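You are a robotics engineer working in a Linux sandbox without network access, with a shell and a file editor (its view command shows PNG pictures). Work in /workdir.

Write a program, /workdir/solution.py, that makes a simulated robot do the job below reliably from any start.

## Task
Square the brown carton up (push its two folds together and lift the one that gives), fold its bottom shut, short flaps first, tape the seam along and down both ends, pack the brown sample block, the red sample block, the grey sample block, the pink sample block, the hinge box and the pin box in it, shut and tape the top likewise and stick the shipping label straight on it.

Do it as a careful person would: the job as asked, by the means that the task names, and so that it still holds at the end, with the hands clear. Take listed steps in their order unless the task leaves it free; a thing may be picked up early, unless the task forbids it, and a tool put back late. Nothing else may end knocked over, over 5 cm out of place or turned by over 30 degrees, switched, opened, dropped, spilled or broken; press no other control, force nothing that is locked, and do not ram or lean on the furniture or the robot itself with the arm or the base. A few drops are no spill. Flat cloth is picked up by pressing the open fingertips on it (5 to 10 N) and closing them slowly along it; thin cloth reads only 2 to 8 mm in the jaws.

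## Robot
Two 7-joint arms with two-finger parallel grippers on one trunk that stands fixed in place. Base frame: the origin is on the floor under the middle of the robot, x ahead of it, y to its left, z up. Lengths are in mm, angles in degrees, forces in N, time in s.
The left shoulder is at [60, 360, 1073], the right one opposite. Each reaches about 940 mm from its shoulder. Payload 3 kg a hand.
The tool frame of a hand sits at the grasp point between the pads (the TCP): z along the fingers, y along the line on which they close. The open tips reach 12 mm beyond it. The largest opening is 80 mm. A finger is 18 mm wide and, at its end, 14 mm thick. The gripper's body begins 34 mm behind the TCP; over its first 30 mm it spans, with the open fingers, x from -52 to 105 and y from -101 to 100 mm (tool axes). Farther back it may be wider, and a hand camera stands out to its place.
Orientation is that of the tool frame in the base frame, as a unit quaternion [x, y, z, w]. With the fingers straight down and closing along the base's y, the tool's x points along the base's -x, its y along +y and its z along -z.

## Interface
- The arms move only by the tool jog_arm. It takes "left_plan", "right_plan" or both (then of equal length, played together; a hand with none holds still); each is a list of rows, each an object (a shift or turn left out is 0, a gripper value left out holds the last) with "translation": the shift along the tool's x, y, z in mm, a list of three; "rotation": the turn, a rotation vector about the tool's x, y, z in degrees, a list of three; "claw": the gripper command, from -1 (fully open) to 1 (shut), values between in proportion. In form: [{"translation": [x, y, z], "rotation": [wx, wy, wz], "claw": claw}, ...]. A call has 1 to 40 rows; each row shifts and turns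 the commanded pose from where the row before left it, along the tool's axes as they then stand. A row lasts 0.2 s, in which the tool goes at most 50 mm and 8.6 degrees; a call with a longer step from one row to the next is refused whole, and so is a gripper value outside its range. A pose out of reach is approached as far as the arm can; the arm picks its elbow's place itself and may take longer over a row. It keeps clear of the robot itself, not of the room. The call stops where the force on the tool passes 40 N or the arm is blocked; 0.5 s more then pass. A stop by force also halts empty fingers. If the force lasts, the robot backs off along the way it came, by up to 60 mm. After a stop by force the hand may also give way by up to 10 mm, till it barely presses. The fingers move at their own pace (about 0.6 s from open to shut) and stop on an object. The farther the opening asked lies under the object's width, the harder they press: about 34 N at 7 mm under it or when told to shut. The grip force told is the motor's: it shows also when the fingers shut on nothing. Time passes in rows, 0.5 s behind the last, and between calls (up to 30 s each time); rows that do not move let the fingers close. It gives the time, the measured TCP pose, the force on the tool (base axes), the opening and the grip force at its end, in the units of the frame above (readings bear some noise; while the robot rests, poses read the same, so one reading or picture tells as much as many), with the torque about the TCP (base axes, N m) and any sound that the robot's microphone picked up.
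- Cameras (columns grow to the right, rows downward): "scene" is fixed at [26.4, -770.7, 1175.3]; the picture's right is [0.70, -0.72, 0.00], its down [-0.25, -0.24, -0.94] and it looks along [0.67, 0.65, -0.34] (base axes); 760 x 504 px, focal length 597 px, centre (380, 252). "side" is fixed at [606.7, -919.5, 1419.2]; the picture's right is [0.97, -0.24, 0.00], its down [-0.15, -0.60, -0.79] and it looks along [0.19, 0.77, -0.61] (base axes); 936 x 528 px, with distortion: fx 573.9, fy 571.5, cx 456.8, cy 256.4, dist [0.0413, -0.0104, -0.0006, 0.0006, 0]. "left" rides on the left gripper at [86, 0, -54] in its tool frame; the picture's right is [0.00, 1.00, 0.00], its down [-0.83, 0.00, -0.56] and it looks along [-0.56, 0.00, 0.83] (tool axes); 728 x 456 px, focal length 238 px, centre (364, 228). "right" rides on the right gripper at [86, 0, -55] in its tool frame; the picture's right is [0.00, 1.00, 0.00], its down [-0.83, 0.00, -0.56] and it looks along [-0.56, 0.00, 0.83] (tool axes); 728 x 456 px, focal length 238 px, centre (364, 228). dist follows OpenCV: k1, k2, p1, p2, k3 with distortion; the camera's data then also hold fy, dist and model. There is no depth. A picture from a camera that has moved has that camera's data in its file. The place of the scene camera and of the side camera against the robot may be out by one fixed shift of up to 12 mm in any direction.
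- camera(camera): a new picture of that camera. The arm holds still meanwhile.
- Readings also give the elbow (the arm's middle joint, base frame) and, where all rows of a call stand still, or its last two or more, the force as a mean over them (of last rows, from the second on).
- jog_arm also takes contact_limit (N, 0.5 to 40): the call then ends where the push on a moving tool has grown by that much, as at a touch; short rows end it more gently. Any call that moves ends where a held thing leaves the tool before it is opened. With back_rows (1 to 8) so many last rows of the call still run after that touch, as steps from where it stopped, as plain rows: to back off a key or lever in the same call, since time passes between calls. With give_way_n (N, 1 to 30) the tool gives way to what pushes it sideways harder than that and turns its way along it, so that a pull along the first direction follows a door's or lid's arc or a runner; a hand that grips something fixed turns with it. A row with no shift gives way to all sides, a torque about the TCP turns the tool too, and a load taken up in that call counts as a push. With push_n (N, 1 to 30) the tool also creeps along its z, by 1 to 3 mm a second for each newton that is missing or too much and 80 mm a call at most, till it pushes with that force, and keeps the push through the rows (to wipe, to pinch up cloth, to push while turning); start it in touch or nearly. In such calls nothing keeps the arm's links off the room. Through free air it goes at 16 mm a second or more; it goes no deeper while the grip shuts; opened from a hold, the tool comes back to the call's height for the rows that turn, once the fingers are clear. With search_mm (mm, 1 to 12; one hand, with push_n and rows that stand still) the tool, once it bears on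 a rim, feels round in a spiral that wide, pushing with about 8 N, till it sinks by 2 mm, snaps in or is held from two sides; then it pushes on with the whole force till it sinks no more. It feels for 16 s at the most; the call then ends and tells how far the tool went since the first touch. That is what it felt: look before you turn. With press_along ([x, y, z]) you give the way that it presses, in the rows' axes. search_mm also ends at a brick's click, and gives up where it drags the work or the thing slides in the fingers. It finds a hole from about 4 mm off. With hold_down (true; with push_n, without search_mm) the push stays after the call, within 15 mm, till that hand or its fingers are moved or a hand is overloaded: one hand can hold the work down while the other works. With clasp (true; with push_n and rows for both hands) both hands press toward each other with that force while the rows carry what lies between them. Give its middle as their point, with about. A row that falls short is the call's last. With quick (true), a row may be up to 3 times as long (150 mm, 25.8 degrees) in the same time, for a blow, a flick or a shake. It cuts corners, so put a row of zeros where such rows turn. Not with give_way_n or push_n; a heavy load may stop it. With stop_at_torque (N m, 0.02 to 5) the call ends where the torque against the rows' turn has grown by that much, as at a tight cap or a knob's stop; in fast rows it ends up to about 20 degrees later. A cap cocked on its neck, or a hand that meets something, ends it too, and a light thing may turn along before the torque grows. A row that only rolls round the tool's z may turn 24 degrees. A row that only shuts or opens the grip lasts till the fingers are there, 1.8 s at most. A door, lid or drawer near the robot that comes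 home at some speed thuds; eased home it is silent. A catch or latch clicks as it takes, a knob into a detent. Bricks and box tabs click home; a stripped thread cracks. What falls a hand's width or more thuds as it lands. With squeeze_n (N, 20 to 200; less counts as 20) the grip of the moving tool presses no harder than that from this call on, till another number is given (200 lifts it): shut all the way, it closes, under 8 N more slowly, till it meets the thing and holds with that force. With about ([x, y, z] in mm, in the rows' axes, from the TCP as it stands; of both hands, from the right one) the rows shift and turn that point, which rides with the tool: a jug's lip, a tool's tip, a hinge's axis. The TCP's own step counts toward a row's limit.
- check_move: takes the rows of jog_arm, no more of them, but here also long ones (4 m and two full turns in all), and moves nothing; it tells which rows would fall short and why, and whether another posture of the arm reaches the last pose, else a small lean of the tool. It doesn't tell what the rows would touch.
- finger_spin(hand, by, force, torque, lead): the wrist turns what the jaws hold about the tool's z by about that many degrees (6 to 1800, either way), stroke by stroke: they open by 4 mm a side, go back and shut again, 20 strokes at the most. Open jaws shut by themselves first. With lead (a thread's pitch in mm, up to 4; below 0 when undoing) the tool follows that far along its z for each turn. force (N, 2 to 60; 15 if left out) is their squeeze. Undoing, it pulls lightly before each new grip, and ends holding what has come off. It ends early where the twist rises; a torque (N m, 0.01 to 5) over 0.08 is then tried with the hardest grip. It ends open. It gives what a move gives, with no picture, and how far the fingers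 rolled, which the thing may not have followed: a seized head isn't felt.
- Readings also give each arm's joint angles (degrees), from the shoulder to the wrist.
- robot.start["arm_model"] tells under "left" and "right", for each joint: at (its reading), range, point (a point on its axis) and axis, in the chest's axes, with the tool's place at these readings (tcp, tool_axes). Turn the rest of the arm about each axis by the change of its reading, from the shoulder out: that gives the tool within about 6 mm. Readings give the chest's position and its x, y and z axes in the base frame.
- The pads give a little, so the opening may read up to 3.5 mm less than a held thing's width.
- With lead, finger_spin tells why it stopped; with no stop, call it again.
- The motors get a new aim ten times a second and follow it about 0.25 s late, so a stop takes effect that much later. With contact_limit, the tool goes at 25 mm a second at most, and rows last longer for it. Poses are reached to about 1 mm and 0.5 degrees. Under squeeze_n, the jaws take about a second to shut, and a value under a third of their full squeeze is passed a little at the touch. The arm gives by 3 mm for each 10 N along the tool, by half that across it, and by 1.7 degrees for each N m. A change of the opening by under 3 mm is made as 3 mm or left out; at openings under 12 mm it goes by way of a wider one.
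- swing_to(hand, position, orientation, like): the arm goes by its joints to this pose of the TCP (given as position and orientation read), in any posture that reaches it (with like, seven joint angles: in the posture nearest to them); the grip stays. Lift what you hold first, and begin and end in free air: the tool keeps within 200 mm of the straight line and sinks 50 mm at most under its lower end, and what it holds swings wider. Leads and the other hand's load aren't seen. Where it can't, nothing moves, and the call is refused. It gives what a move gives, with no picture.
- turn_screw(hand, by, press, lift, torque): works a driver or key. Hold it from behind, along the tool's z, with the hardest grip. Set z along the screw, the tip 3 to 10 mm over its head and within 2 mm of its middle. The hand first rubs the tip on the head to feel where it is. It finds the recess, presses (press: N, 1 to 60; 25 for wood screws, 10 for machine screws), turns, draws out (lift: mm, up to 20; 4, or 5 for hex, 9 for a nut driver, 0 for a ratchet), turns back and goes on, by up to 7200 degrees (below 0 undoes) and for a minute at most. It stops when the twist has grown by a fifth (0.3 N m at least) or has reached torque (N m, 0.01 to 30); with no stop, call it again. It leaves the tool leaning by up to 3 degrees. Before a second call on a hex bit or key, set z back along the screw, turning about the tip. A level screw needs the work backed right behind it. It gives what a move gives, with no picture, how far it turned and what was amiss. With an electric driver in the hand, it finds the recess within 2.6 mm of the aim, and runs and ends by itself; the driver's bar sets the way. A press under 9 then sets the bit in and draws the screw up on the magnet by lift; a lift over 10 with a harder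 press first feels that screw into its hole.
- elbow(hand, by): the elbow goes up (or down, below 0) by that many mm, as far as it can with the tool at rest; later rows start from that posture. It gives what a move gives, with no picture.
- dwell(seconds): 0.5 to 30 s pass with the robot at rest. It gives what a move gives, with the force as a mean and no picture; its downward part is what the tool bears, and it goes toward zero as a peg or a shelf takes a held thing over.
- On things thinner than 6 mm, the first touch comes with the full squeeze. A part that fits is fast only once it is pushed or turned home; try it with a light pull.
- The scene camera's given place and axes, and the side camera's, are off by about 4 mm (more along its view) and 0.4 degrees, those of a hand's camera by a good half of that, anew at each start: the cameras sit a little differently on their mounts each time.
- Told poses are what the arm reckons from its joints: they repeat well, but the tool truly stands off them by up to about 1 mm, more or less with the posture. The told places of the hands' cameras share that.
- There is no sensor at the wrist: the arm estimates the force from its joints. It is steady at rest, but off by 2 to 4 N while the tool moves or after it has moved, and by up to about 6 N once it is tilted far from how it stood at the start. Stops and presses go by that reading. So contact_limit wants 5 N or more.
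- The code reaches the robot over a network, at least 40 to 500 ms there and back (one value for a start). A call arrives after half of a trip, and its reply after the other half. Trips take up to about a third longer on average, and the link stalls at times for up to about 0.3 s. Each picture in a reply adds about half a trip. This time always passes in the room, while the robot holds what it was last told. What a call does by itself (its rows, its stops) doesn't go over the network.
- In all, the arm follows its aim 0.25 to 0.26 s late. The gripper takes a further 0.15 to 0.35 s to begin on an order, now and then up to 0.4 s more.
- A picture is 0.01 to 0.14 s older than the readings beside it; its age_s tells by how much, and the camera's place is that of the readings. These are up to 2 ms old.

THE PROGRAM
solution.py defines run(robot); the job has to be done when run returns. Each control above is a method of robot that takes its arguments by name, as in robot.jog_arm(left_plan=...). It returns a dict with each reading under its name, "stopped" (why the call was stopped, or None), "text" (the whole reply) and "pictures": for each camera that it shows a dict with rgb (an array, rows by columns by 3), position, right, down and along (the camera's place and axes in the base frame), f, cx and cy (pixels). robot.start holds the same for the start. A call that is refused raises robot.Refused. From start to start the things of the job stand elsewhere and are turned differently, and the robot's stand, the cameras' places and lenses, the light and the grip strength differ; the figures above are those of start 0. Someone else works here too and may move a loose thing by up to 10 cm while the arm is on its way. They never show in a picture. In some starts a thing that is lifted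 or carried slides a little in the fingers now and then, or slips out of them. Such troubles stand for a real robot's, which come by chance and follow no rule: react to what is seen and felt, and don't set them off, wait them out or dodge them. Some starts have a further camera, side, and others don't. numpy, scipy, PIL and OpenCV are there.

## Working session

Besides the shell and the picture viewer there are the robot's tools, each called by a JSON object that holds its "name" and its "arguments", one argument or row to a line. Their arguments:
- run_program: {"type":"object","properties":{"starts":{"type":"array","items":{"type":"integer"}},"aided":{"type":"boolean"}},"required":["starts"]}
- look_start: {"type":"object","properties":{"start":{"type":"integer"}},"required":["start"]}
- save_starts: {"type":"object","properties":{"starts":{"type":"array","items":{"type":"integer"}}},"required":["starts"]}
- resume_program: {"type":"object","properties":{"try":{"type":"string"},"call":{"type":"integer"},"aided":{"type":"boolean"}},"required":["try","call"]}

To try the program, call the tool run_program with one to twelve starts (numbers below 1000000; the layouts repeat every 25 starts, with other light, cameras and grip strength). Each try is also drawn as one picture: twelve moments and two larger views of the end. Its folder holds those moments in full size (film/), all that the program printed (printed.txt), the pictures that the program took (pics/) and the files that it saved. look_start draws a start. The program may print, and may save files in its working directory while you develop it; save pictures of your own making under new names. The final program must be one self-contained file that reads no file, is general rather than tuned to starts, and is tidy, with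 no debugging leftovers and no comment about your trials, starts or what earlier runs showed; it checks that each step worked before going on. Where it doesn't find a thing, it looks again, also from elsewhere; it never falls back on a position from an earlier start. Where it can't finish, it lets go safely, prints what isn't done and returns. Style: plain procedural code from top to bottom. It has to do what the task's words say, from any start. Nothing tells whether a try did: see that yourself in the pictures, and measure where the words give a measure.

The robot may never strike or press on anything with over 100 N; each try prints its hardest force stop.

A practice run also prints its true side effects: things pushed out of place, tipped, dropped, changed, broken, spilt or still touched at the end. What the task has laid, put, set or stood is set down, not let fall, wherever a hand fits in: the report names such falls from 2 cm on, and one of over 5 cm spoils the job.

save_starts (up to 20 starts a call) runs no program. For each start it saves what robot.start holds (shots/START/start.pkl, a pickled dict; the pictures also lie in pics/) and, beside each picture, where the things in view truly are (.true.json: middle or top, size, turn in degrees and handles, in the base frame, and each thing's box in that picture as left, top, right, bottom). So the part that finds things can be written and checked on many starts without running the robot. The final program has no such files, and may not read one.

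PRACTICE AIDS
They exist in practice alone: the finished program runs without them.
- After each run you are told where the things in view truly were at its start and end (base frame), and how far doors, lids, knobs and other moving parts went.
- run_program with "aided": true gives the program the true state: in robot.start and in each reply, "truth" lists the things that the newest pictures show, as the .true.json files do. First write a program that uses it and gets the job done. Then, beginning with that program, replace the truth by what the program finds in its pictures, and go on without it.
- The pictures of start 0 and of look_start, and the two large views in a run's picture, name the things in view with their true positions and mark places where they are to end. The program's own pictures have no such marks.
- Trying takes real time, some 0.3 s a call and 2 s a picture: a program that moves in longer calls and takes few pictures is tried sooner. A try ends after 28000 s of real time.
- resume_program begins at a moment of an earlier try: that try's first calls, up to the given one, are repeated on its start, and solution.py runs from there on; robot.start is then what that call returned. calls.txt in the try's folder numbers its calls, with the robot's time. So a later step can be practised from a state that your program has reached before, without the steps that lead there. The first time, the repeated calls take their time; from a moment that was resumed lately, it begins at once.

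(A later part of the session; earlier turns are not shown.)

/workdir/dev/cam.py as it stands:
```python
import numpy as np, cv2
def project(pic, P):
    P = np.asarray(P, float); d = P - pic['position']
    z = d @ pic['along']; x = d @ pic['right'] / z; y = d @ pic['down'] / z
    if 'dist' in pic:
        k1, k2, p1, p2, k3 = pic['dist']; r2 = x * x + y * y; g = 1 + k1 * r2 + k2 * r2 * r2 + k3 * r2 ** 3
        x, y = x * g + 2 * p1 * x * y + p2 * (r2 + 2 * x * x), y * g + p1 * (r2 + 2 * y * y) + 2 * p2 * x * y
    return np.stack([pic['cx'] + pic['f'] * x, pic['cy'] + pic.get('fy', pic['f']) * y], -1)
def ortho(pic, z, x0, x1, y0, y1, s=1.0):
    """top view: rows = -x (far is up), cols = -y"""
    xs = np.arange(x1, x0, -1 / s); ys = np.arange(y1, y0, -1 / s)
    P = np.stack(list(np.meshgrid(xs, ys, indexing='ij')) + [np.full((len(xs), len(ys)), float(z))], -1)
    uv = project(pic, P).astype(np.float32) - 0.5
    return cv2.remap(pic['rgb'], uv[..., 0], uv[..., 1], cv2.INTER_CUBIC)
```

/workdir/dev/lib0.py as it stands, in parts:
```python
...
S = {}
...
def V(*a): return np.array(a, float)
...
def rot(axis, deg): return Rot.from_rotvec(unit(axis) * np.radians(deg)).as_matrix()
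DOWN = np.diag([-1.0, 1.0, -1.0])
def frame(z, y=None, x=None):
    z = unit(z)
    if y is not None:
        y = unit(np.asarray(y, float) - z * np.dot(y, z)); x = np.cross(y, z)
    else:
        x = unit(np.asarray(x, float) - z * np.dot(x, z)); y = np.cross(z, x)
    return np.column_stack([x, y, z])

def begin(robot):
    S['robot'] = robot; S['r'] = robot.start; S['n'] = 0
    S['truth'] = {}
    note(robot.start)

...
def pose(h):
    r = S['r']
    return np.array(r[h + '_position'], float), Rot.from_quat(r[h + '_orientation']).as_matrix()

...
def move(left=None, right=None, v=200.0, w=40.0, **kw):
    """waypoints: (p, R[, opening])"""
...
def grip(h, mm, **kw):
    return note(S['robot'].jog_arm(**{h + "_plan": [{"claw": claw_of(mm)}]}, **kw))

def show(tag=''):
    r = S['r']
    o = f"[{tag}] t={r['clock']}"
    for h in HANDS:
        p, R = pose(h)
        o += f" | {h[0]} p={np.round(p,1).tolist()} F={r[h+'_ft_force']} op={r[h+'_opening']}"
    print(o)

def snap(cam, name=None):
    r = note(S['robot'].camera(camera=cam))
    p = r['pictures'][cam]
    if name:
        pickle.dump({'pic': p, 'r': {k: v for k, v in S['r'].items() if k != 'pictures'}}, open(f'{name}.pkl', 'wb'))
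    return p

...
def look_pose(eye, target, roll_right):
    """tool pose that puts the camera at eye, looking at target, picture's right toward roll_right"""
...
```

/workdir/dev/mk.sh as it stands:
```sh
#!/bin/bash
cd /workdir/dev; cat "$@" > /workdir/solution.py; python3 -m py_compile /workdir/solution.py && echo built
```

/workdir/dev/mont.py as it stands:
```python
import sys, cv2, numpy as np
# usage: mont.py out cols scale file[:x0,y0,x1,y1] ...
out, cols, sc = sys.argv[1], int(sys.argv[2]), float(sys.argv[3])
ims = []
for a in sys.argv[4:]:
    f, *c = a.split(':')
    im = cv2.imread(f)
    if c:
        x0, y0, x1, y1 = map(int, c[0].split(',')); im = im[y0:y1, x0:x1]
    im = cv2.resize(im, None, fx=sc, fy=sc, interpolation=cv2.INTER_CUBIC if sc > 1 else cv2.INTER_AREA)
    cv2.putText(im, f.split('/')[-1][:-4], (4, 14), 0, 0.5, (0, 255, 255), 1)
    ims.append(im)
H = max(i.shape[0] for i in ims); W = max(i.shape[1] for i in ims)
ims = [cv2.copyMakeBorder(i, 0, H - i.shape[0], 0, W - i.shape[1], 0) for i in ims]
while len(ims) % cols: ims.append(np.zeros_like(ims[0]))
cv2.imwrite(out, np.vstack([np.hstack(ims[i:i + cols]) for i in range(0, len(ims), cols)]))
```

View /workdir/tmp/a.png

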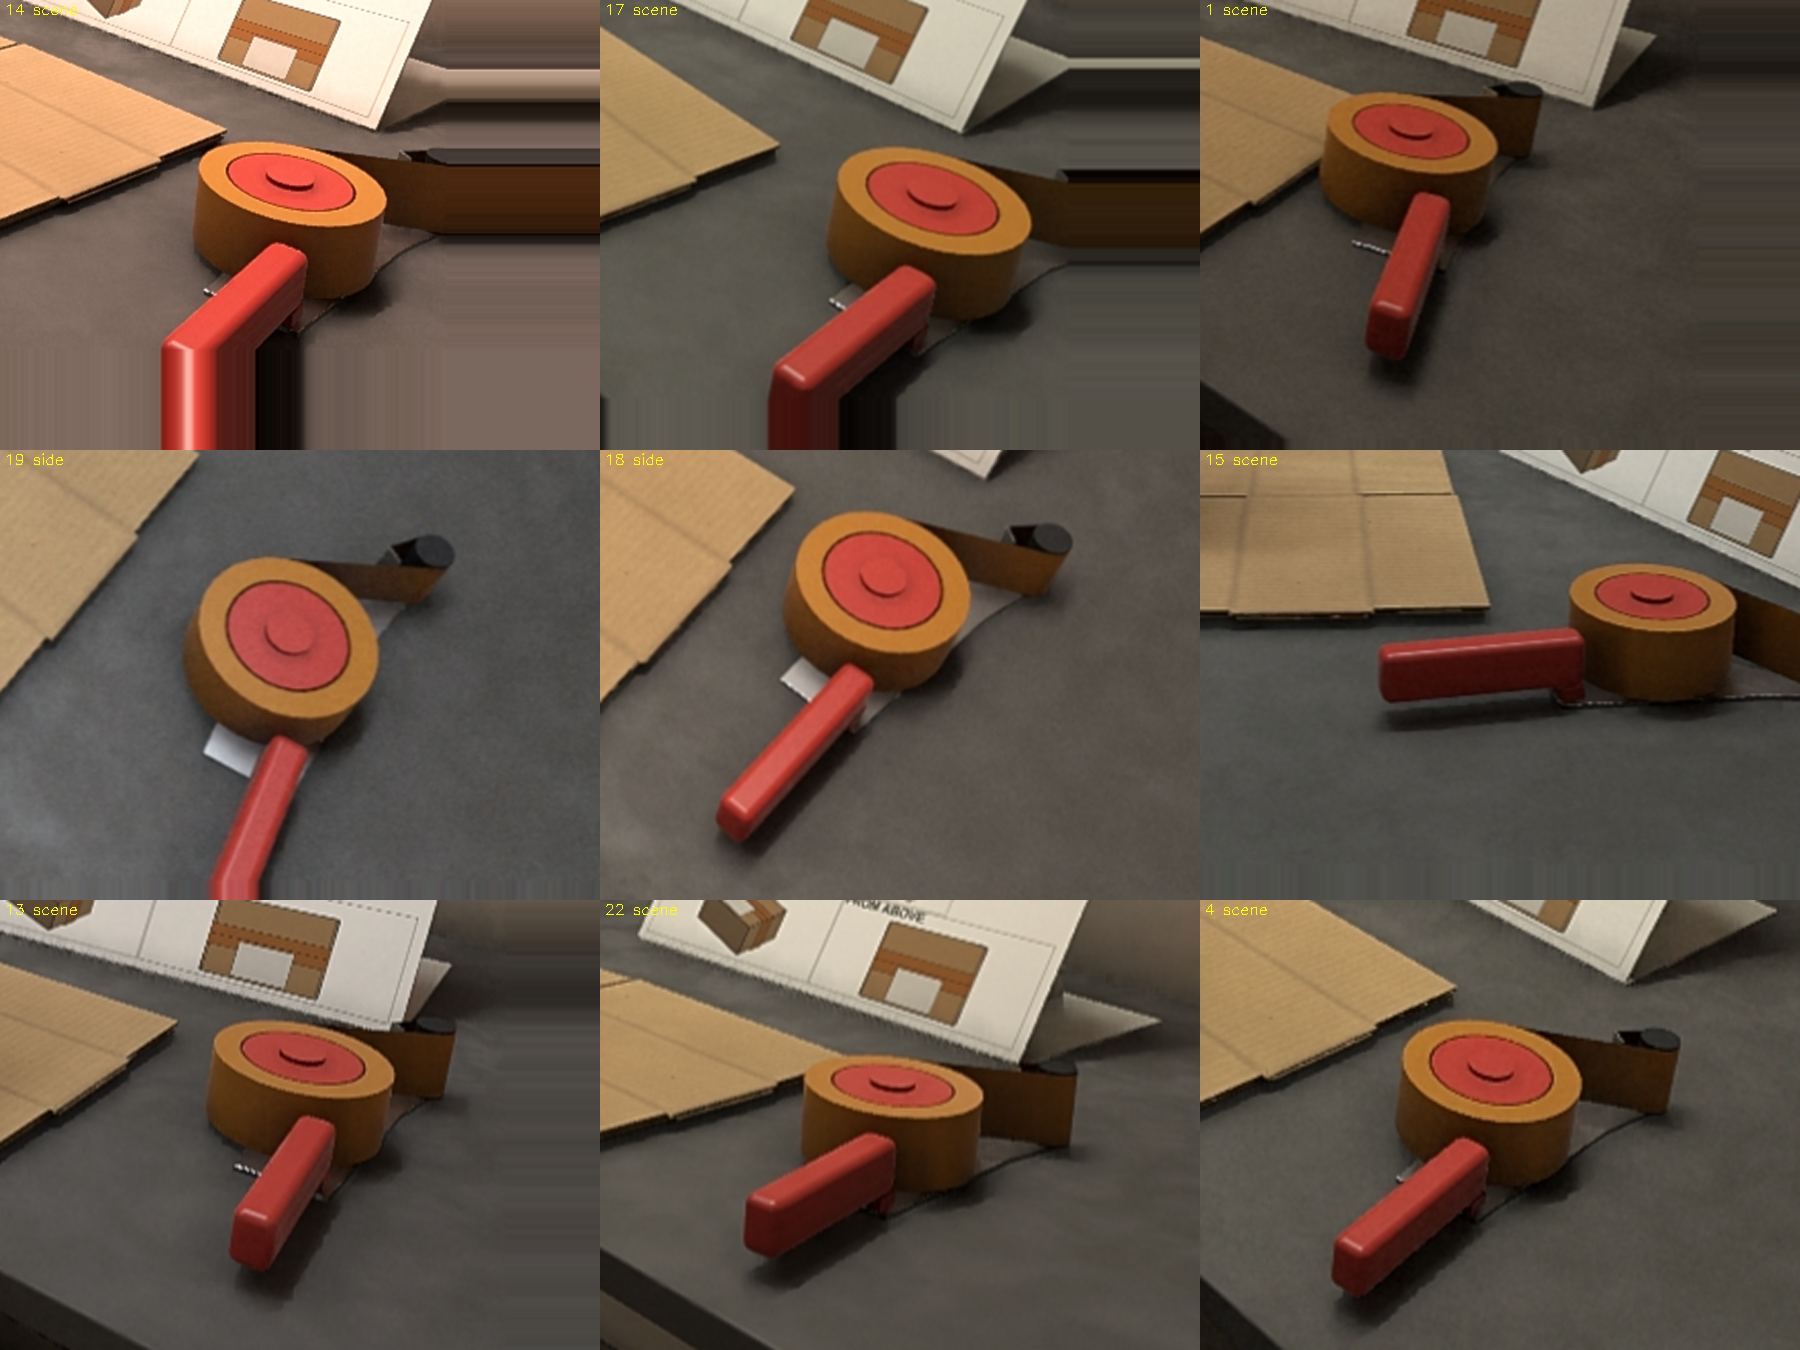

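```bash
cd /workdir; python3 -c "
import pickle,cv2,numpy as np,json,glob,sys
sys.path.insert(0,'dev')
from cam import *
o=[]
for n in ('g0','g1'):
    d=pickle.load(open(f'runs/004_start2/{n}.pkl','rb'))
    print([t for t in d['r']['truth'] if 'gun' in t['name']])
    for z in (785,795):
        im=ortho(d['pic'],z,550,900,-700,-540,2.5).copy()
        for x in range(550,900,50): cv2.line(im,(0,int((900-x)*2.5)),(400,int((900-x)*2.5)),(0,255,255),1); cv2.putText(im,str(x),(0,int((900-x)*2.5)),0,.4,(0,255,255))
        for y in range(-700,-540,50): cv2.line(im,(int((-540-y)*2.5),0),(int((-540-y)*2.5),900),(0,255,255),1); cv2.putText(im,str(y),(int((-540-y)*2.5),12),0,.4,(0,255,255))
        o.append(im)
cv2.imwrite('tmp/a.png',np.hstack(o)[:,:,::-1])
"
```

```text
[{'name': 'red tape gun', 'centre': [729.0, -626.0, 769.0], 'size': [307.0, 125.0, 58.0], 'yaw': 10.0, 'tilt': 0, 'foot_top_z': [740.0, 798.0], 'handles': [[640.0, -659.0, 769.0]]}]
[{'name': 'red tape gun', 'centre': [729.0, -626.0, 769.0], 'size': [307.0, 125.0, 58.0], 'yaw': 10.0, 'tilt': 0, 'foot_top_z': [740.0, 798.0], 'handles': [[640.0, -659.0, 769.0]]}]
```

View /workdir/tmp/a.png

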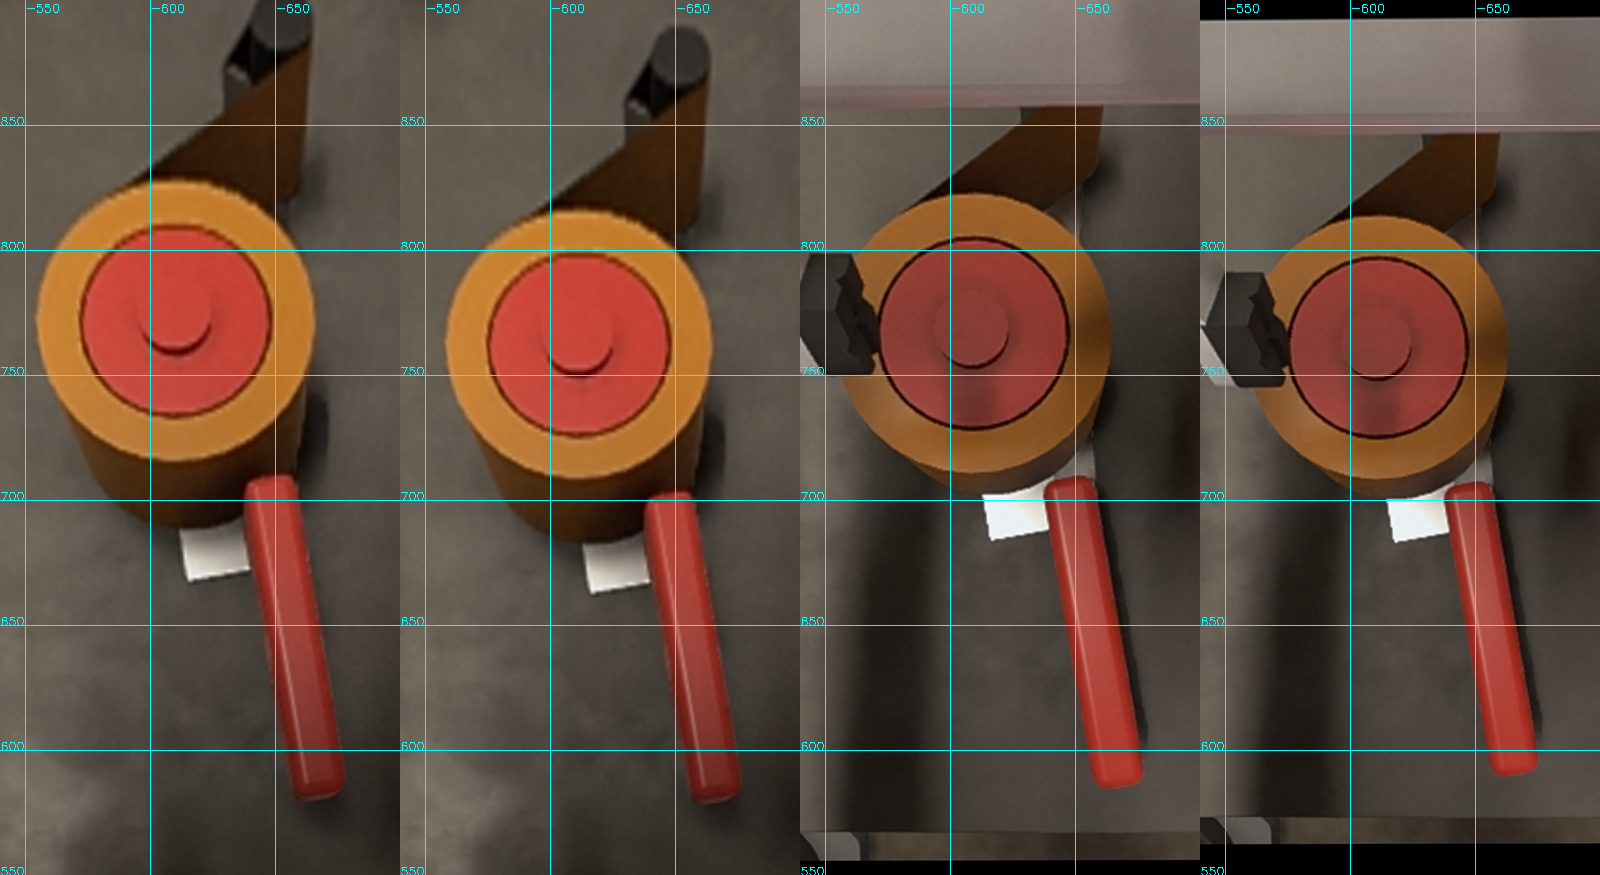

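```bash
cd /workdir/dev && cat > e2.py <<'EOF'

def gun():
    t = [t for t in S['last']['truth'] if 'gun' in t['name']]
    print(t[0] if t else None)

def run(robot):
    begin(robot)
    R = rot(Z, 10) @ DOWN
    u = rot(Z, 10) @ X
    g = V(640, -659, 769) + 45 * u
    move(right=[(g + 150 * Z, R, 50), (g, R, 50)], left=(V(560, 200, 1050), DOWN)); show()
    grip('right', 0); show('grip'); print(S['r']['right_grip_force'])
    move(right=(g + 100 * Z, R), v=100); show('lift'); print(S['r']['right_ft_torque'])
    snap('right', 'a'); gun()
    Rh = frame(X, x=Z)
    move(right=[(V(620, -500, 1050), R), (V(650, -300, 1150), Rh)], v=150, w=25); show(); print(S['r']['right_ft_torque'], S['r']['right_joint angles'])
    snap('right', 'b'); gun()
    Rh = frame(X, x=-Y)
    move(right=[(V(650, -200, 1000), Rh)], v=150, w=25); show(); print(S['r']['right_ft_torque'], S['r']['right_joint angles'])
    snap('right', 'c'); gun()
    tip = V(650, -200, 1000) + Rh @ V(-190, -34, 0)
    print(tip)
    for i, d in enumerate([V(-110, 10, 40), V(-60, 50, 90), V(-20, 30, 110)]):
        move(left=look_pose(tip + d * 1.3, tip + V(0, -40, 60), V(.3, 1, 0))); show()
        snap('left', f'l{i}')
EOF
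./mk.sh lib0.py e2.py
```

```text
built
```

{"name": "run_program", "arguments": {
  "starts": [2],
  "aided": true
}}

```text
start 2: the program ran to its end; ended at 29 s after 15 calls; force stops 0; side effects: sp gun is still touched; picture: runs/005_start2/film.png
truly, at the start (base frame, mm): brown carton middle [735.0, -205.0, 742.0], turned -90.0 degrees; sample block middle [592.0, 147.0, 751.0], turned 164.0 degrees; brown carton inside top [690.0, -205.0, 828.0], turned -90.0 degrees; sample block middle [670.0, -5.0, 751.0], turned -103.0 degrees; sample block middle [708.0, 196.0, 751.0], turned 53.0 degrees; sample block middle [654.0, 75.0, 751.0], turned 2.0 degrees; hinge box middle [773.0, 30.0, 756.0], turned -86.0 degrees; pin box middle [847.0, 160.0, 756.0], turned 83.0 degrees; shipping label middle [865.0, 25.0, 815.0], turned -90.0 degrees; brown carton back bottom flap middle [641.0, -375.0, 752.0], turned to 0.0 degrees (shut 90.0, open 0.0); brown carton right bottom flap middle [645.0, -410.0, 745.0], turned to -0.0 degrees (shut 90.0, open 0.0); brown carton back wall middle [735.0, -375.0, 752.0], turned to 178.0 degrees (shut 90.0, open 0.0); brown carton front bottom flap middle [641.0, -205.0, 742.0], turned to 0.0 degrees (shut 90.0, open 0.0); brown carton left bottom flap middle [645.0, -170.0, 749.0], turned to 0.0 degrees (shut 90.0, open 0.0); brown carton right wall middle [735.0, -410.0, 745.0], turned to 2.0 degrees (shut 90.0, open 0.0); brown carton left wall middle [735.0, -170.0, 749.0], turned to 2.0 degrees (shut 90.0, open 0.0)
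truly, at the end (base frame, mm): brown carton middle [735.0, -205.0, 742.0], turned -90.0 degrees; sample block middle [592.0, 147.0, 751.0], turned 164.0 degrees; brown carton inside top [690.0, -205.0, 828.0], turned -90.0 degrees; sample block middle [670.0, -5.0, 751.0], turned -103.0 degrees; sample block middle [708.0, 196.0, 751.0], turned 53.0 degrees; sample block middle [654.0, 75.0, 751.0], turned 2.0 degrees; hinge box middle [773.0, 30.0, 756.0], turned -86.0 degrees; pin box middle [847.0, 160.0, 756.0], turned 83.0 degrees; shipping label middle [865.0, 25.0, 815.0], turned -90.0 degrees; red tape gun middle [648.0, -151.0, 981.0], turned 91.0 degrees; brown carton left bottom flap middle [645.0, -170.0, 749.0], turned to 0.0 degrees (shut 90.0, open 0.0); brown carton front bottom flap middle [641.0, -205.0, 742.0], turned to 0.0 degrees (shut 90.0, open 0.0); brown carton left wall middle [735.0, -170.0, 749.0], turned to 2.0 degrees (shut 90.0, open 0.0); brown carton back bottom flap middle [641.0, -375.0, 752.0], turned to 0.0 degrees (shut 90.0, open 0.0); brown carton left top flap middle [825.0, -170.0, 749.0], turned to 0.0 degrees (shut 90.0, open 0.0); brown carton front top flap middle [829.0, -205.0, 742.0], turned to 0.0 degrees (shut 90.0, open 0.0)
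truly, parts that move: brown carton back bottom flap turns from 90 (shut) to 0 (open) degrees: 0 at the start, 0 to 0 on the way, 0 at the end; brown carton right bottom flap turns from 90 (shut) to 0 (open) degrees: -0 at the start, -0 to -0 on the way, -0 at the end; brown carton back wall turns from 90 (shut) to 0 (open) degrees: 178 at the start, 178 to 178 on the way, 178 at the end; brown carton front bottom flap turns from 90 (shut) to 0 (open) degrees: 0 at the start, 0 to 0 on the way, 0 at the end; brown carton left bottom flap turns from 90 (shut) to 0 (open) degrees: 0 at the start, 0 to 0 on the way, 0 at the end; brown carton right wall turns from 90 (shut) to 0 (open) degrees: 2 at the start, 2 to 2 on the way, 2 at the end; brown carton left wall turns from 90 (shut) to 0 (open) degrees: 2 at the start, 2 to 2 on the way, 2 at the end; brown carton right top flap turns from 90 (shut) to 0 (open) degrees: -0 at the start, -0 to -0 on the way, -0 at the end
[] t=3.4 | l p=[560.4, 199.6, 1050.2] F=[0.5, 0.1, 2.6] op=80.1 | r p=[684.2, -650.9, 768.8] F=[-1.0, -0.3, -0.6] op=50.1
[grip] t=5.1 | l p=[560.3, 199.7, 1050.2] F=[0.4, 0.2, 2.7] op=80.1 | r p=[683.9, -651.1, 769.1] F=[-1.2, -0.1, -0.5] op=21.9
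35.0
[lift] t=7.1 | l p=[560.2, 199.5, 1050.2] F=[0.5, 0.5, 2.5] op=80.1 | r p=[683.6, -651.2, 868.9] F=[-0.5, -0.2, -3.5] op=21.9
[0.0, 0.26, -0.16]
{'name': 'red tape gun', 'centre': [729.0, -625.0, 869.0], 'size': [307.0, 125.0, 58.0], 'yaw': 10.0, 'tilt': 0, 'foot_top_z': [840.0, 899.0], 'handles': [[640.0, -659.0, 869.0]]}
[] t=17.4 | l p=[560.2, 199.8, 1050.0] F=[-0.8, -0.9, 1.5] op=80.1 | r p=[648.0, -303.5, 1145.8] F=[-3.2, -0.1, -5.1] op=21.9
[-0.17, 0.19, -0.27] [15.7, -10.0, -8.4, 137.3, -163.0, 39.0, -12.1]
{'name': 'red tape gun', 'centre': [646.0, -317.0, 1096.0], 'size': [307.0, 125.0, 58.0], 'yaw': 93.0, 'tilt': 90, 'foot_top_z': [940.0, 1252.0], 'handles': [[647.0, -304.0, 1190.0]]}
[] t=21.9 | l p=[560.3, 200.1, 1050.0] F=[-0.8, -1.6, 2.0] op=80.1 | r p=[649.4, -200.0, 1000.4] F=[-2.5, 0.6, -4.4] op=21.9
[-0.4, 0.3, -0.23] [22.4, 10.0, -2.1, 138.4, -156.8, 60.4, 78.0]
{'name': 'red tape gun', 'centre': [647.0, -151.0, 982.0], 'size': [307.0, 125.0, 58.0], 'yaw': 91.0, 'tilt': 90, 'foot_top_z': [917.0, 1046.0], 'handles': [[649.0, -244.0, 1000.0]]}
[ 650.  -10. 1034.]
[] t=24.3 | l p=[591.5, -28.6, 1130.6] F=[-0.9, 0.6, 1.6] op=80.1 | r p=[649.6, -200.2, 1000.1] F=[-2.4, 0.2, -3.9] op=21.9
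[] t=26.7 | l p=[642.1, -19.3, 1150.2] F=[-0.4, 1.3, 1.0] op=80.1 | r p=[649.8, -200.4, 1000.0] F=[-2.4, -0.5, -2.9] op=21.9
[] t=29.1 | l p=[678.9, -42.8, 1132.3] F=[-1.4, -1.3, 1.2] op=80.1 | r p=[649.6, -200.4, 999.9] F=[-2.1, 0.7, -3.8] op=21.9
```

```bash
cd /workdir; d=runs/005_start2/pics; ls $d | grep png | tr '\n' ' '; python3 dev/mont.py tmp/a.png 2 1.2 $(ls $d/0*_left.png | tail -3) $(ls $d/0*_right.png | tail -1)
```

```text
000_left.png 000_right.png 000_scene.png 000_side.png 005_right.png 009_right.png 012_right.png 014_left.png 016_left.png 019_left.png 
```

View /workdir/tmp/a.png

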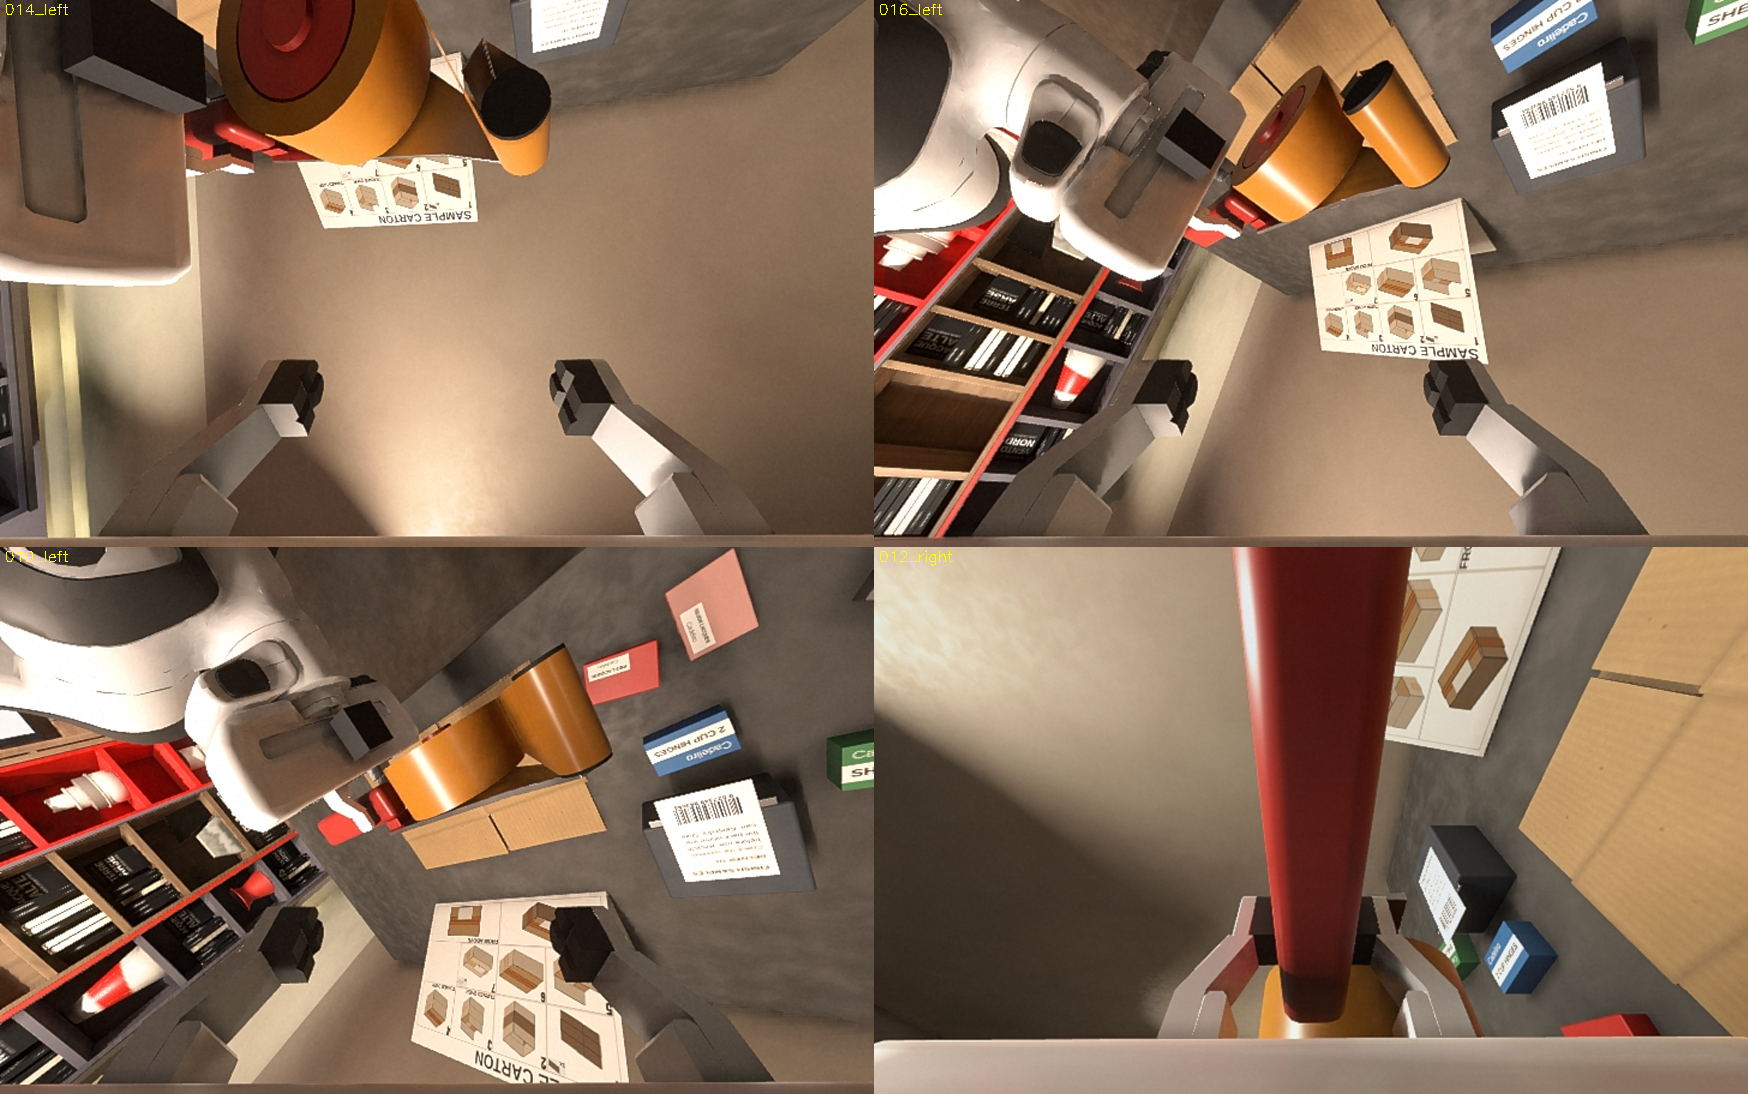

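```bash
cd /workdir; d=runs/005_start2/pics; python3 - <<'EOF'
import cv2,numpy as np
d='runs/005_start2/pics/'
a=cv2.imread(d+'014_left.png')[0:160,320:480]; b=cv2.imread(d+'016_left.png')[20:180,350:510]
o=np.hstack([cv2.resize(x,None,fx=4.5,fy=4.5,interpolation=cv2.INTER_CUBIC) for x in (a,b)])
cv2.imwrite('tmp/a.png',(255*(o/255.)**0.55).astype('uint8'))
EOF
```

```text
(no output)
```

View /workdir/tmp/a.png

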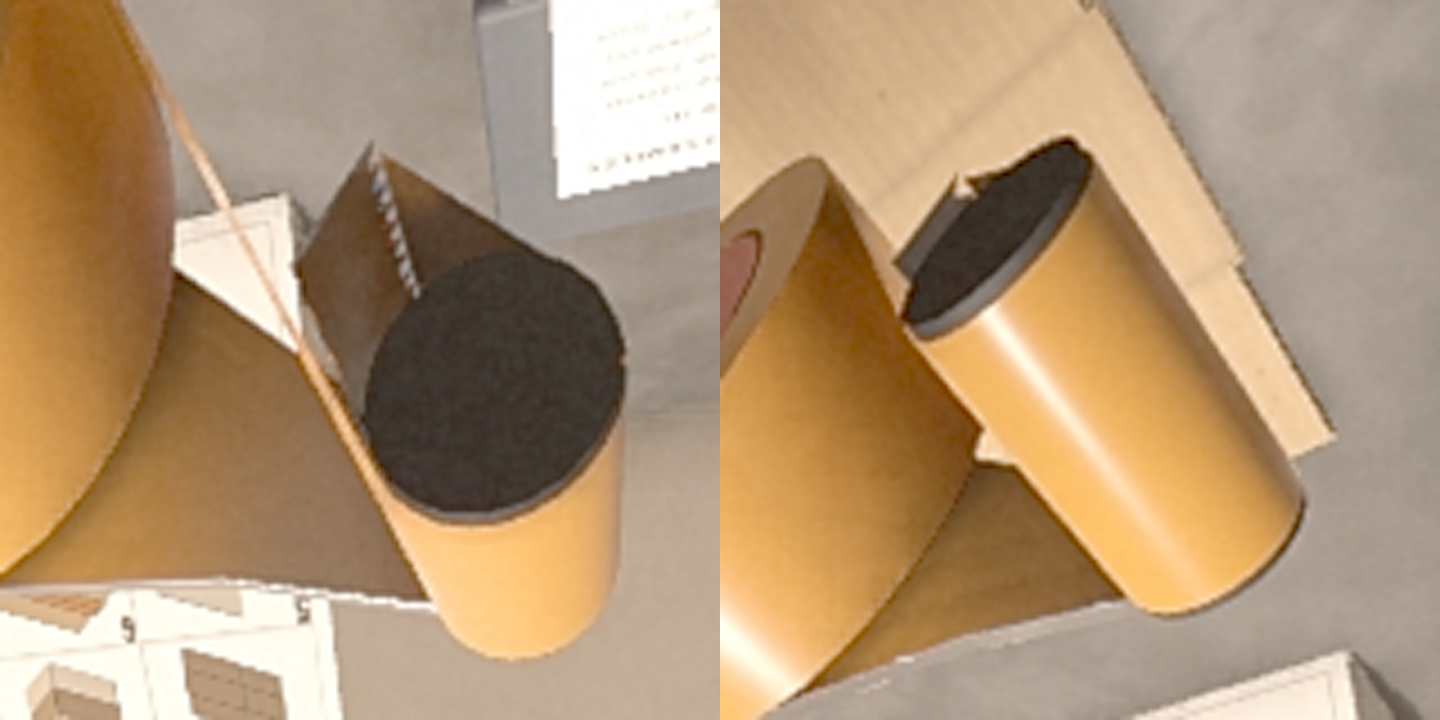

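```bash
cd /workdir; python3 - <<'EOF'
import pickle,numpy as np
from scipy.spatial.transform import Rotation as Rot
d=pickle.load(open('runs/005_start2/l0.pkl','rb')); p=d['pic']; r=d['r']
P=np.array(r['right_position']);R=Rot.from_quat(r['right_orientation']).as_matrix()
def bp(u,v,w):
    dr=p['along']+p['right']*(u-p['cx'])/p['f']+p['down']*(v-p['cy'])/p['f']
    o=R.T@(p['position']-P); dr=R.T@dr
    t=(-w-o[2])/dr[2]; q=o+t*dr
    return np.round([-q[0]+45,q[1]],1)
for n,(u,v) in dict(c=(497,385),tip=(375,148),base=(298,265),r1=(625,370),r2=(367,400),r3=(520,252),r4=(470,520)).items():
    print(n,bp(u/4.5+320,v/4.5,25),bp(u/4.5+320,v/4.5,27))
EOF
cd dev; cat >> lib0.py <<'EOF'

def truth(name=None):
    tr = S['last'].get('truth') or []
    for t in tr: S['truth'][t['name']] = t
    return S['truth'].get(name)

def carton(tag='', cam='side'):
    if cam: snap(cam)
    now = {t['name'].replace('brown carton', '').strip(): t for t in S['last']['truth'] if 'carton' in t['name']}
    c = now.get('', {})
    o = f"<{tag}> c={c.get('centre')} yaw={c.get('yaw')} tilt={c.get('tilt')} "
    o += ' '.join(f"{''.join(w[0] for w in n.split())}={t['now']:.0f}" for n, t in sorted(now.items()) if 'now' in t)
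    print(o)
    return now
EOF
cat > e3.py <<'EOF'

def run(robot):
    begin(robot)
    # left blocks the left fold, right pushes the right fold
    RL = rot(Z, 90) @ DOWN
    RL = DOWN
    RR = rot(X, 35) @ DOWN
    move(left=[(V(735, -60, 900), RL, 0), (V(735, -60, 757), RL, 0)], right=[(V(735, -530, 900), RR, 0), (V(735, -530, 760), RR, 0)]); show()
    move(left=(V(735, -72, 757), RL), v=30); show()
    move(right=(V(735, -530, 745), RR), contact_limit=6); show('table')
    p = pose('right')[0]
    move(right=(p + V(0, 0, 2.5), RR)); show()
    p = pose('right')[0]
    for i in range(12):
        p = p + V(0, 3, 0)
        if i < 5: continue
        move(right=(p, RR), v=20); show(i)
        if abs(S['r']['right_ft_force'][1]) > 6: break
    carton('touch')
    p0 = pose('right')[0]
    for th in (5, 10, 20, 30, 45, 60, 75, 90, 105, 120):
        a = np.radians(th)
        q = p0 + V(0, 170 * (1 - np.cos(a)) + 2, 170 * np.sin(a))
        move(right=(q, RR), v=60); show(th); carton(th)
    move(right=(q + V(0, -150, 50), RR), v=100); carton('rel')
    robot.dwell(seconds=5); carton('rel2')
EOF
./mk.sh lib0.py e3.py
```

```text
c [237.6 -26.3] [237.7 -27.3]
tip [224.8   0.6] [225.2  -0.9]
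base [216.4  -9.5] [216.9 -10.8]
r1 [249.9 -27.2] [249.8 -28.2]
r2 [224.  -25.3] [224.4 -26.3]
r3 [239.7 -13.5] [239.9 -14.7]
r4 [235.  -39.5] [235.2 -40.3]
built
```

{"name": "run_program", "arguments": {
  "starts": [2],
  "aided": true
}}

```text
start 2: the program ran to its end; ended at 39 s after 36 calls; force stops 1, the hardest at 128 N; side effects: none; picture: runs/006_start2/film.png
truly, at the start (base frame, mm): brown carton middle [735.0, -205.0, 742.0], turned -90.0 degrees; sample block middle [592.0, 147.0, 751.0], turned 164.0 degrees; brown carton inside top [690.0, -205.0, 828.0], turned -90.0 degrees; sample block middle [670.0, -5.0, 751.0], turned -103.0 degrees; sample block middle [708.0, 196.0, 751.0], turned 53.0 degrees; sample block middle [654.0, 75.0, 751.0], turned 2.0 degrees; hinge box middle [773.0, 30.0, 756.0], turned -86.0 degrees; pin box middle [847.0, 160.0, 756.0], turned 83.0 degrees; shipping label middle [865.0, 25.0, 815.0], turned -90.0 degrees; brown carton back bottom flap middle [641.0, -375.0, 752.0], turned to 0.0 degrees (shut 90.0, open 0.0); brown carton right bottom flap middle [645.0, -410.0, 745.0], turned to -0.0 degrees (shut 90.0, open 0.0); brown carton back wall middle [735.0, -375.0, 752.0], turned to 178.0 degrees (shut 90.0, open 0.0); brown carton front bottom flap middle [641.0, -205.0, 742.0], turned to 0.0 degrees (shut 90.0, open 0.0); brown carton left bottom flap middle [645.0, -170.0, 749.0], turned to 0.0 degrees (shut 90.0, open 0.0); brown carton right wall middle [735.0, -410.0, 745.0], turned to 2.0 degrees (shut 90.0, open 0.0); brown carton left wall middle [735.0, -170.0, 749.0], turned to 2.0 degrees (shut 90.0, open 0.0)
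truly, at the end (base frame, mm): brown carton middle [735.0, -205.0, 742.0], turned -90.0 degrees; sample block middle [592.0, 147.0, 751.0], turned 164.0 degrees; brown carton inside top [690.0, -205.0, 828.0], turned -90.0 degrees; sample block middle [670.0, -5.0, 751.0], turned -103.0 degrees; sample block middle [708.0, 196.0, 751.0], turned 53.0 degrees; sample block middle [654.0, 75.0, 751.0], turned 2.0 degrees; hinge box middle [773.0, 30.0, 756.0], turned -86.0 degrees; pin box middle [847.0, 160.0, 756.0], turned 83.0 degrees; shipping label middle [865.0, 25.0, 815.0], turned -90.0 degrees; brown carton left wall middle [735.0, -170.0, 749.0], turned to 2.0 degrees (shut 90.0, open 0.0); brown carton left bottom flap middle [645.0, -170.0, 749.0], turned to 0.0 degrees (shut 90.0, open 0.0); brown carton left top flap middle [825.0, -170.0, 749.0], turned to 0.0 degrees (shut 90.0, open 0.0); brown carton front bottom flap middle [641.0, -205.0, 742.0], turned to 0.0 degrees (shut 90.0, open 0.0); brown carton front top flap middle [829.0, -205.0, 742.0], turned to 0.0 degrees (shut 90.0, open 0.0); label feeder middle [891.0, 25.0, 777.0], turned -90.0 degrees; brown carton back wall middle [735.0, -375.0, 752.0], turned to 178.0 degrees (shut 90.0, open 0.0)
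truly, parts that move: brown carton back bottom flap turns from 90 (shut) to 0 (open) degrees: 0 at the start, 0 to 0 on the way, 0 at the end; brown carton right bottom flap turns from 90 (shut) to 0 (open) degrees: -0 at the start, -0 to -0 on the way, -0 at the end; brown carton back wall turns from 90 (shut) to 0 (open) degrees: 178 at the start, 178 to 178 on the way, 178 at the end; brown carton front bottom flap turns from 90 (shut) to 0 (open) degrees: 0 at the start, 0 to 0 on the way, 0 at the end; brown carton left bottom flap turns from 90 (shut) to 0 (open) degrees: 0 at the start, 0 to 0 on the way, 0 at the end; brown carton right wall turns from 90 (shut) to 0 (open) degrees: 2 at the start, 2 to 2 on the way, 2 at the end; brown carton left wall turns from 90 (shut) to 0 (open) degrees: 2 at the start, 2 to 2 on the way, 2 at the end; brown carton left top flap turns from 90 (shut) to 0 (open) degrees: 0 at the start, 0 to 0 on the way, 0 at the end
] op=0.0 | r p=[742.1, -502.7, 819.7] F=[-2.0, -1.4, 6.9] op=0.0
[11] t=15.3 | l p=[733.5, -71.2, 761.0] F=[-1.0, -0.1, 0.6] op=0.0 | r p=[742.5, -499.6, 819.7] F=[-2.3, -1.4, 8.3] op=0.0
<touch> c=[735.0, -205.0, 742.0] yaw=-90.0 tilt=0 bw=178 lbf=0 ltf=0 lw=2 rtf=-0 rw=2
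[5] t=16.5 | l p=[733.7, -71.3, 760.8] F=[-0.9, -0.1, 0.5] op=0.0 | r p=[741.7, -494.0, 830.1] F=[0.6, 0.5, -0.8] op=0.0
<5> c=[735.0, -205.0, 742.0] yaw=-90.0 tilt=0 bw=178 lbf=0 ltf=0 lw=2 rtf=-0 rw=2
[10] t=17.7 | l p=[733.7, -71.3, 760.7] F=[-1.2, 0.0, 0.6] op=0.0 | r p=[741.9, -495.1, 848.5] F=[-0.3, -0.2, -0.3] op=0.0
<10> c=[735.0, -205.0, 742.0] yaw=-90.0 tilt=0 bw=178 lbf=0 ltf=0 lw=2 rtf=-0 rw=2
[20] t=19.1 | l p=[733.7, -71.3, 760.7] F=[-1.2, 0.0, 0.6] op=0.0 | r p=[742.7, -487.0, 878.3] F=[-0.6, 1.2, -0.7] op=0.0
<20> c=[735.0, -205.0, 742.0] yaw=-90.0 tilt=0 fbf=0 ftf=0 lbf=0 ltf=0 lw=2 rw=2
[30] t=20.5 | l p=[733.8, -71.3, 760.7] F=[-0.9, -0.1, -0.2] op=0.0 | r p=[742.7, -475.3, 905.2] F=[-0.8, 0.3, -1.5] op=0.0
<30> c=[735.0, -205.0, 742.0] yaw=-90.0 tilt=0 fbf=0 ftf=0 lbf=0 ltf=0 lw=2 rw=2
[45] t=22.2 | l p=[733.7, -71.0, 760.7] F=[-0.9, -0.3, -0.1] op=0.0 | r p=[742.1, -447.5, 940.5] F=[-0.8, 0.6, -1.4] op=0.0
<45> c=[735.0, -205.0, 742.0] yaw=-90.0 tilt=0 fbf=0 ftf=0 lbf=0 ltf=0 lw=2 rw=2
[60] t=23.8 | l p=[733.8, -71.3, 760.7] F=[-0.9, -0.5, 0.0] op=0.0 | r p=[741.8, -413.0, 966.2] F=[-0.7, 0.9, -0.6] op=0.0
<60> c=[735.0, -205.0, 742.0] yaw=-90.0 tilt=0 bw=178 fbf=0 ftf=0 lbf=0 ltf=0 lw=2
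[75] t=25.4 | l p=[733.7, -71.4, 760.8] F=[-1.1, -0.6, -0.1] op=0.0 | r p=[743.0, -371.0, 983.5] F=[-1.1, 0.0, -0.8] op=0.0
<75> c=[735.0, -205.0, 742.0] yaw=-90.0 tilt=0 bw=178 fbf=0 ftf=0 lbf=0 ltf=0 lw=2
[90] t=27.0 | l p=[733.7, -71.3, 760.8] F=[-0.4, -0.1, 0.2] op=0.0 | r p=[742.8, -327.8, 990.3] F=[-0.3, -0.1, -0.8] op=0.0
<90> c=[735.0, -205.0, 742.0] yaw=-90.0 tilt=0 bw=178 fbf=0 ftf=0 lbf=0 ltf=0 lw=2
[105] t=28.6 | l p=[733.7, -71.2, 760.8] F=[-0.6, -0.3, 0.2] op=0.0 | r p=[742.4, -284.1, 984.3] F=[-0.6, 0.4, -1.2] op=0.0
<105> c=[735.0, -205.0, 742.0] yaw=-90.0 tilt=0 bw=178 fbf=0 ftf=0 lbf=0 ltf=0 lw=2
[120] t=30.3 | l p=[733.7, -71.2, 760.9] F=[-0.6, -0.3, 0.3] op=0.0 | r p=[742.6, -242.9, 965.9] F=[0.7, -0.1, 1.3] op=0.0
<120> c=[735.0, -205.0, 742.0] yaw=-90.0 tilt=0 bw=178 fbf=0 ftf=0 lbf=0 ltf=0 lw=2
<rel> c=[735.0, -205.0, 742.0] yaw=-90.0 tilt=0 bw=178 fbf=0 ftf=0 lbf=0 ltf=0 lw=2
<rel2> c=[735.0, -205.0, 742.0] yaw=-90.0 tilt=0 bw=178 fbf=0 ftf=0 lbf=0 ltf=0 lw=2
```

```bash
cd /workdir/dev; cat > e3.py <<'EOF'

def run(robot):
    begin(robot)
    R = frame(-Z, x=Y)
    move(left=[(V(715, -66, 900), R, 20), (V(715, -66, 757), R, 20)], right=[(V(715, -515, 900), R, 20), (V(715, -515, 757), R, 20)]); show()
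    move(left=(V(715, -74, 755), R), right=(V(715, -508, 755), R), v=30); show()
    move(right=(V(715, -490, 755), R), contact_limit=8); show('touch')
    carton('touch')
    p0 = pose('right')[0]
    for th in (6, 12, 20, 30, 45):
        a = np.radians(th)
        q = p0 + V(0, 170 * (1 - np.cos(a)) + 1, 170 * (np.sin(a) - 0.035))
        move(right=(q, R), v=40); show(th); carton(th, 'right')
    snap('scene')
    move(right=(q + V(0, -60, 0), R), v=50); show(); carton('rel')
    robot.dwell(seconds=5); carton('rel2')
EOF
./mk.sh lib0.py e3.py
```

```text
built
```

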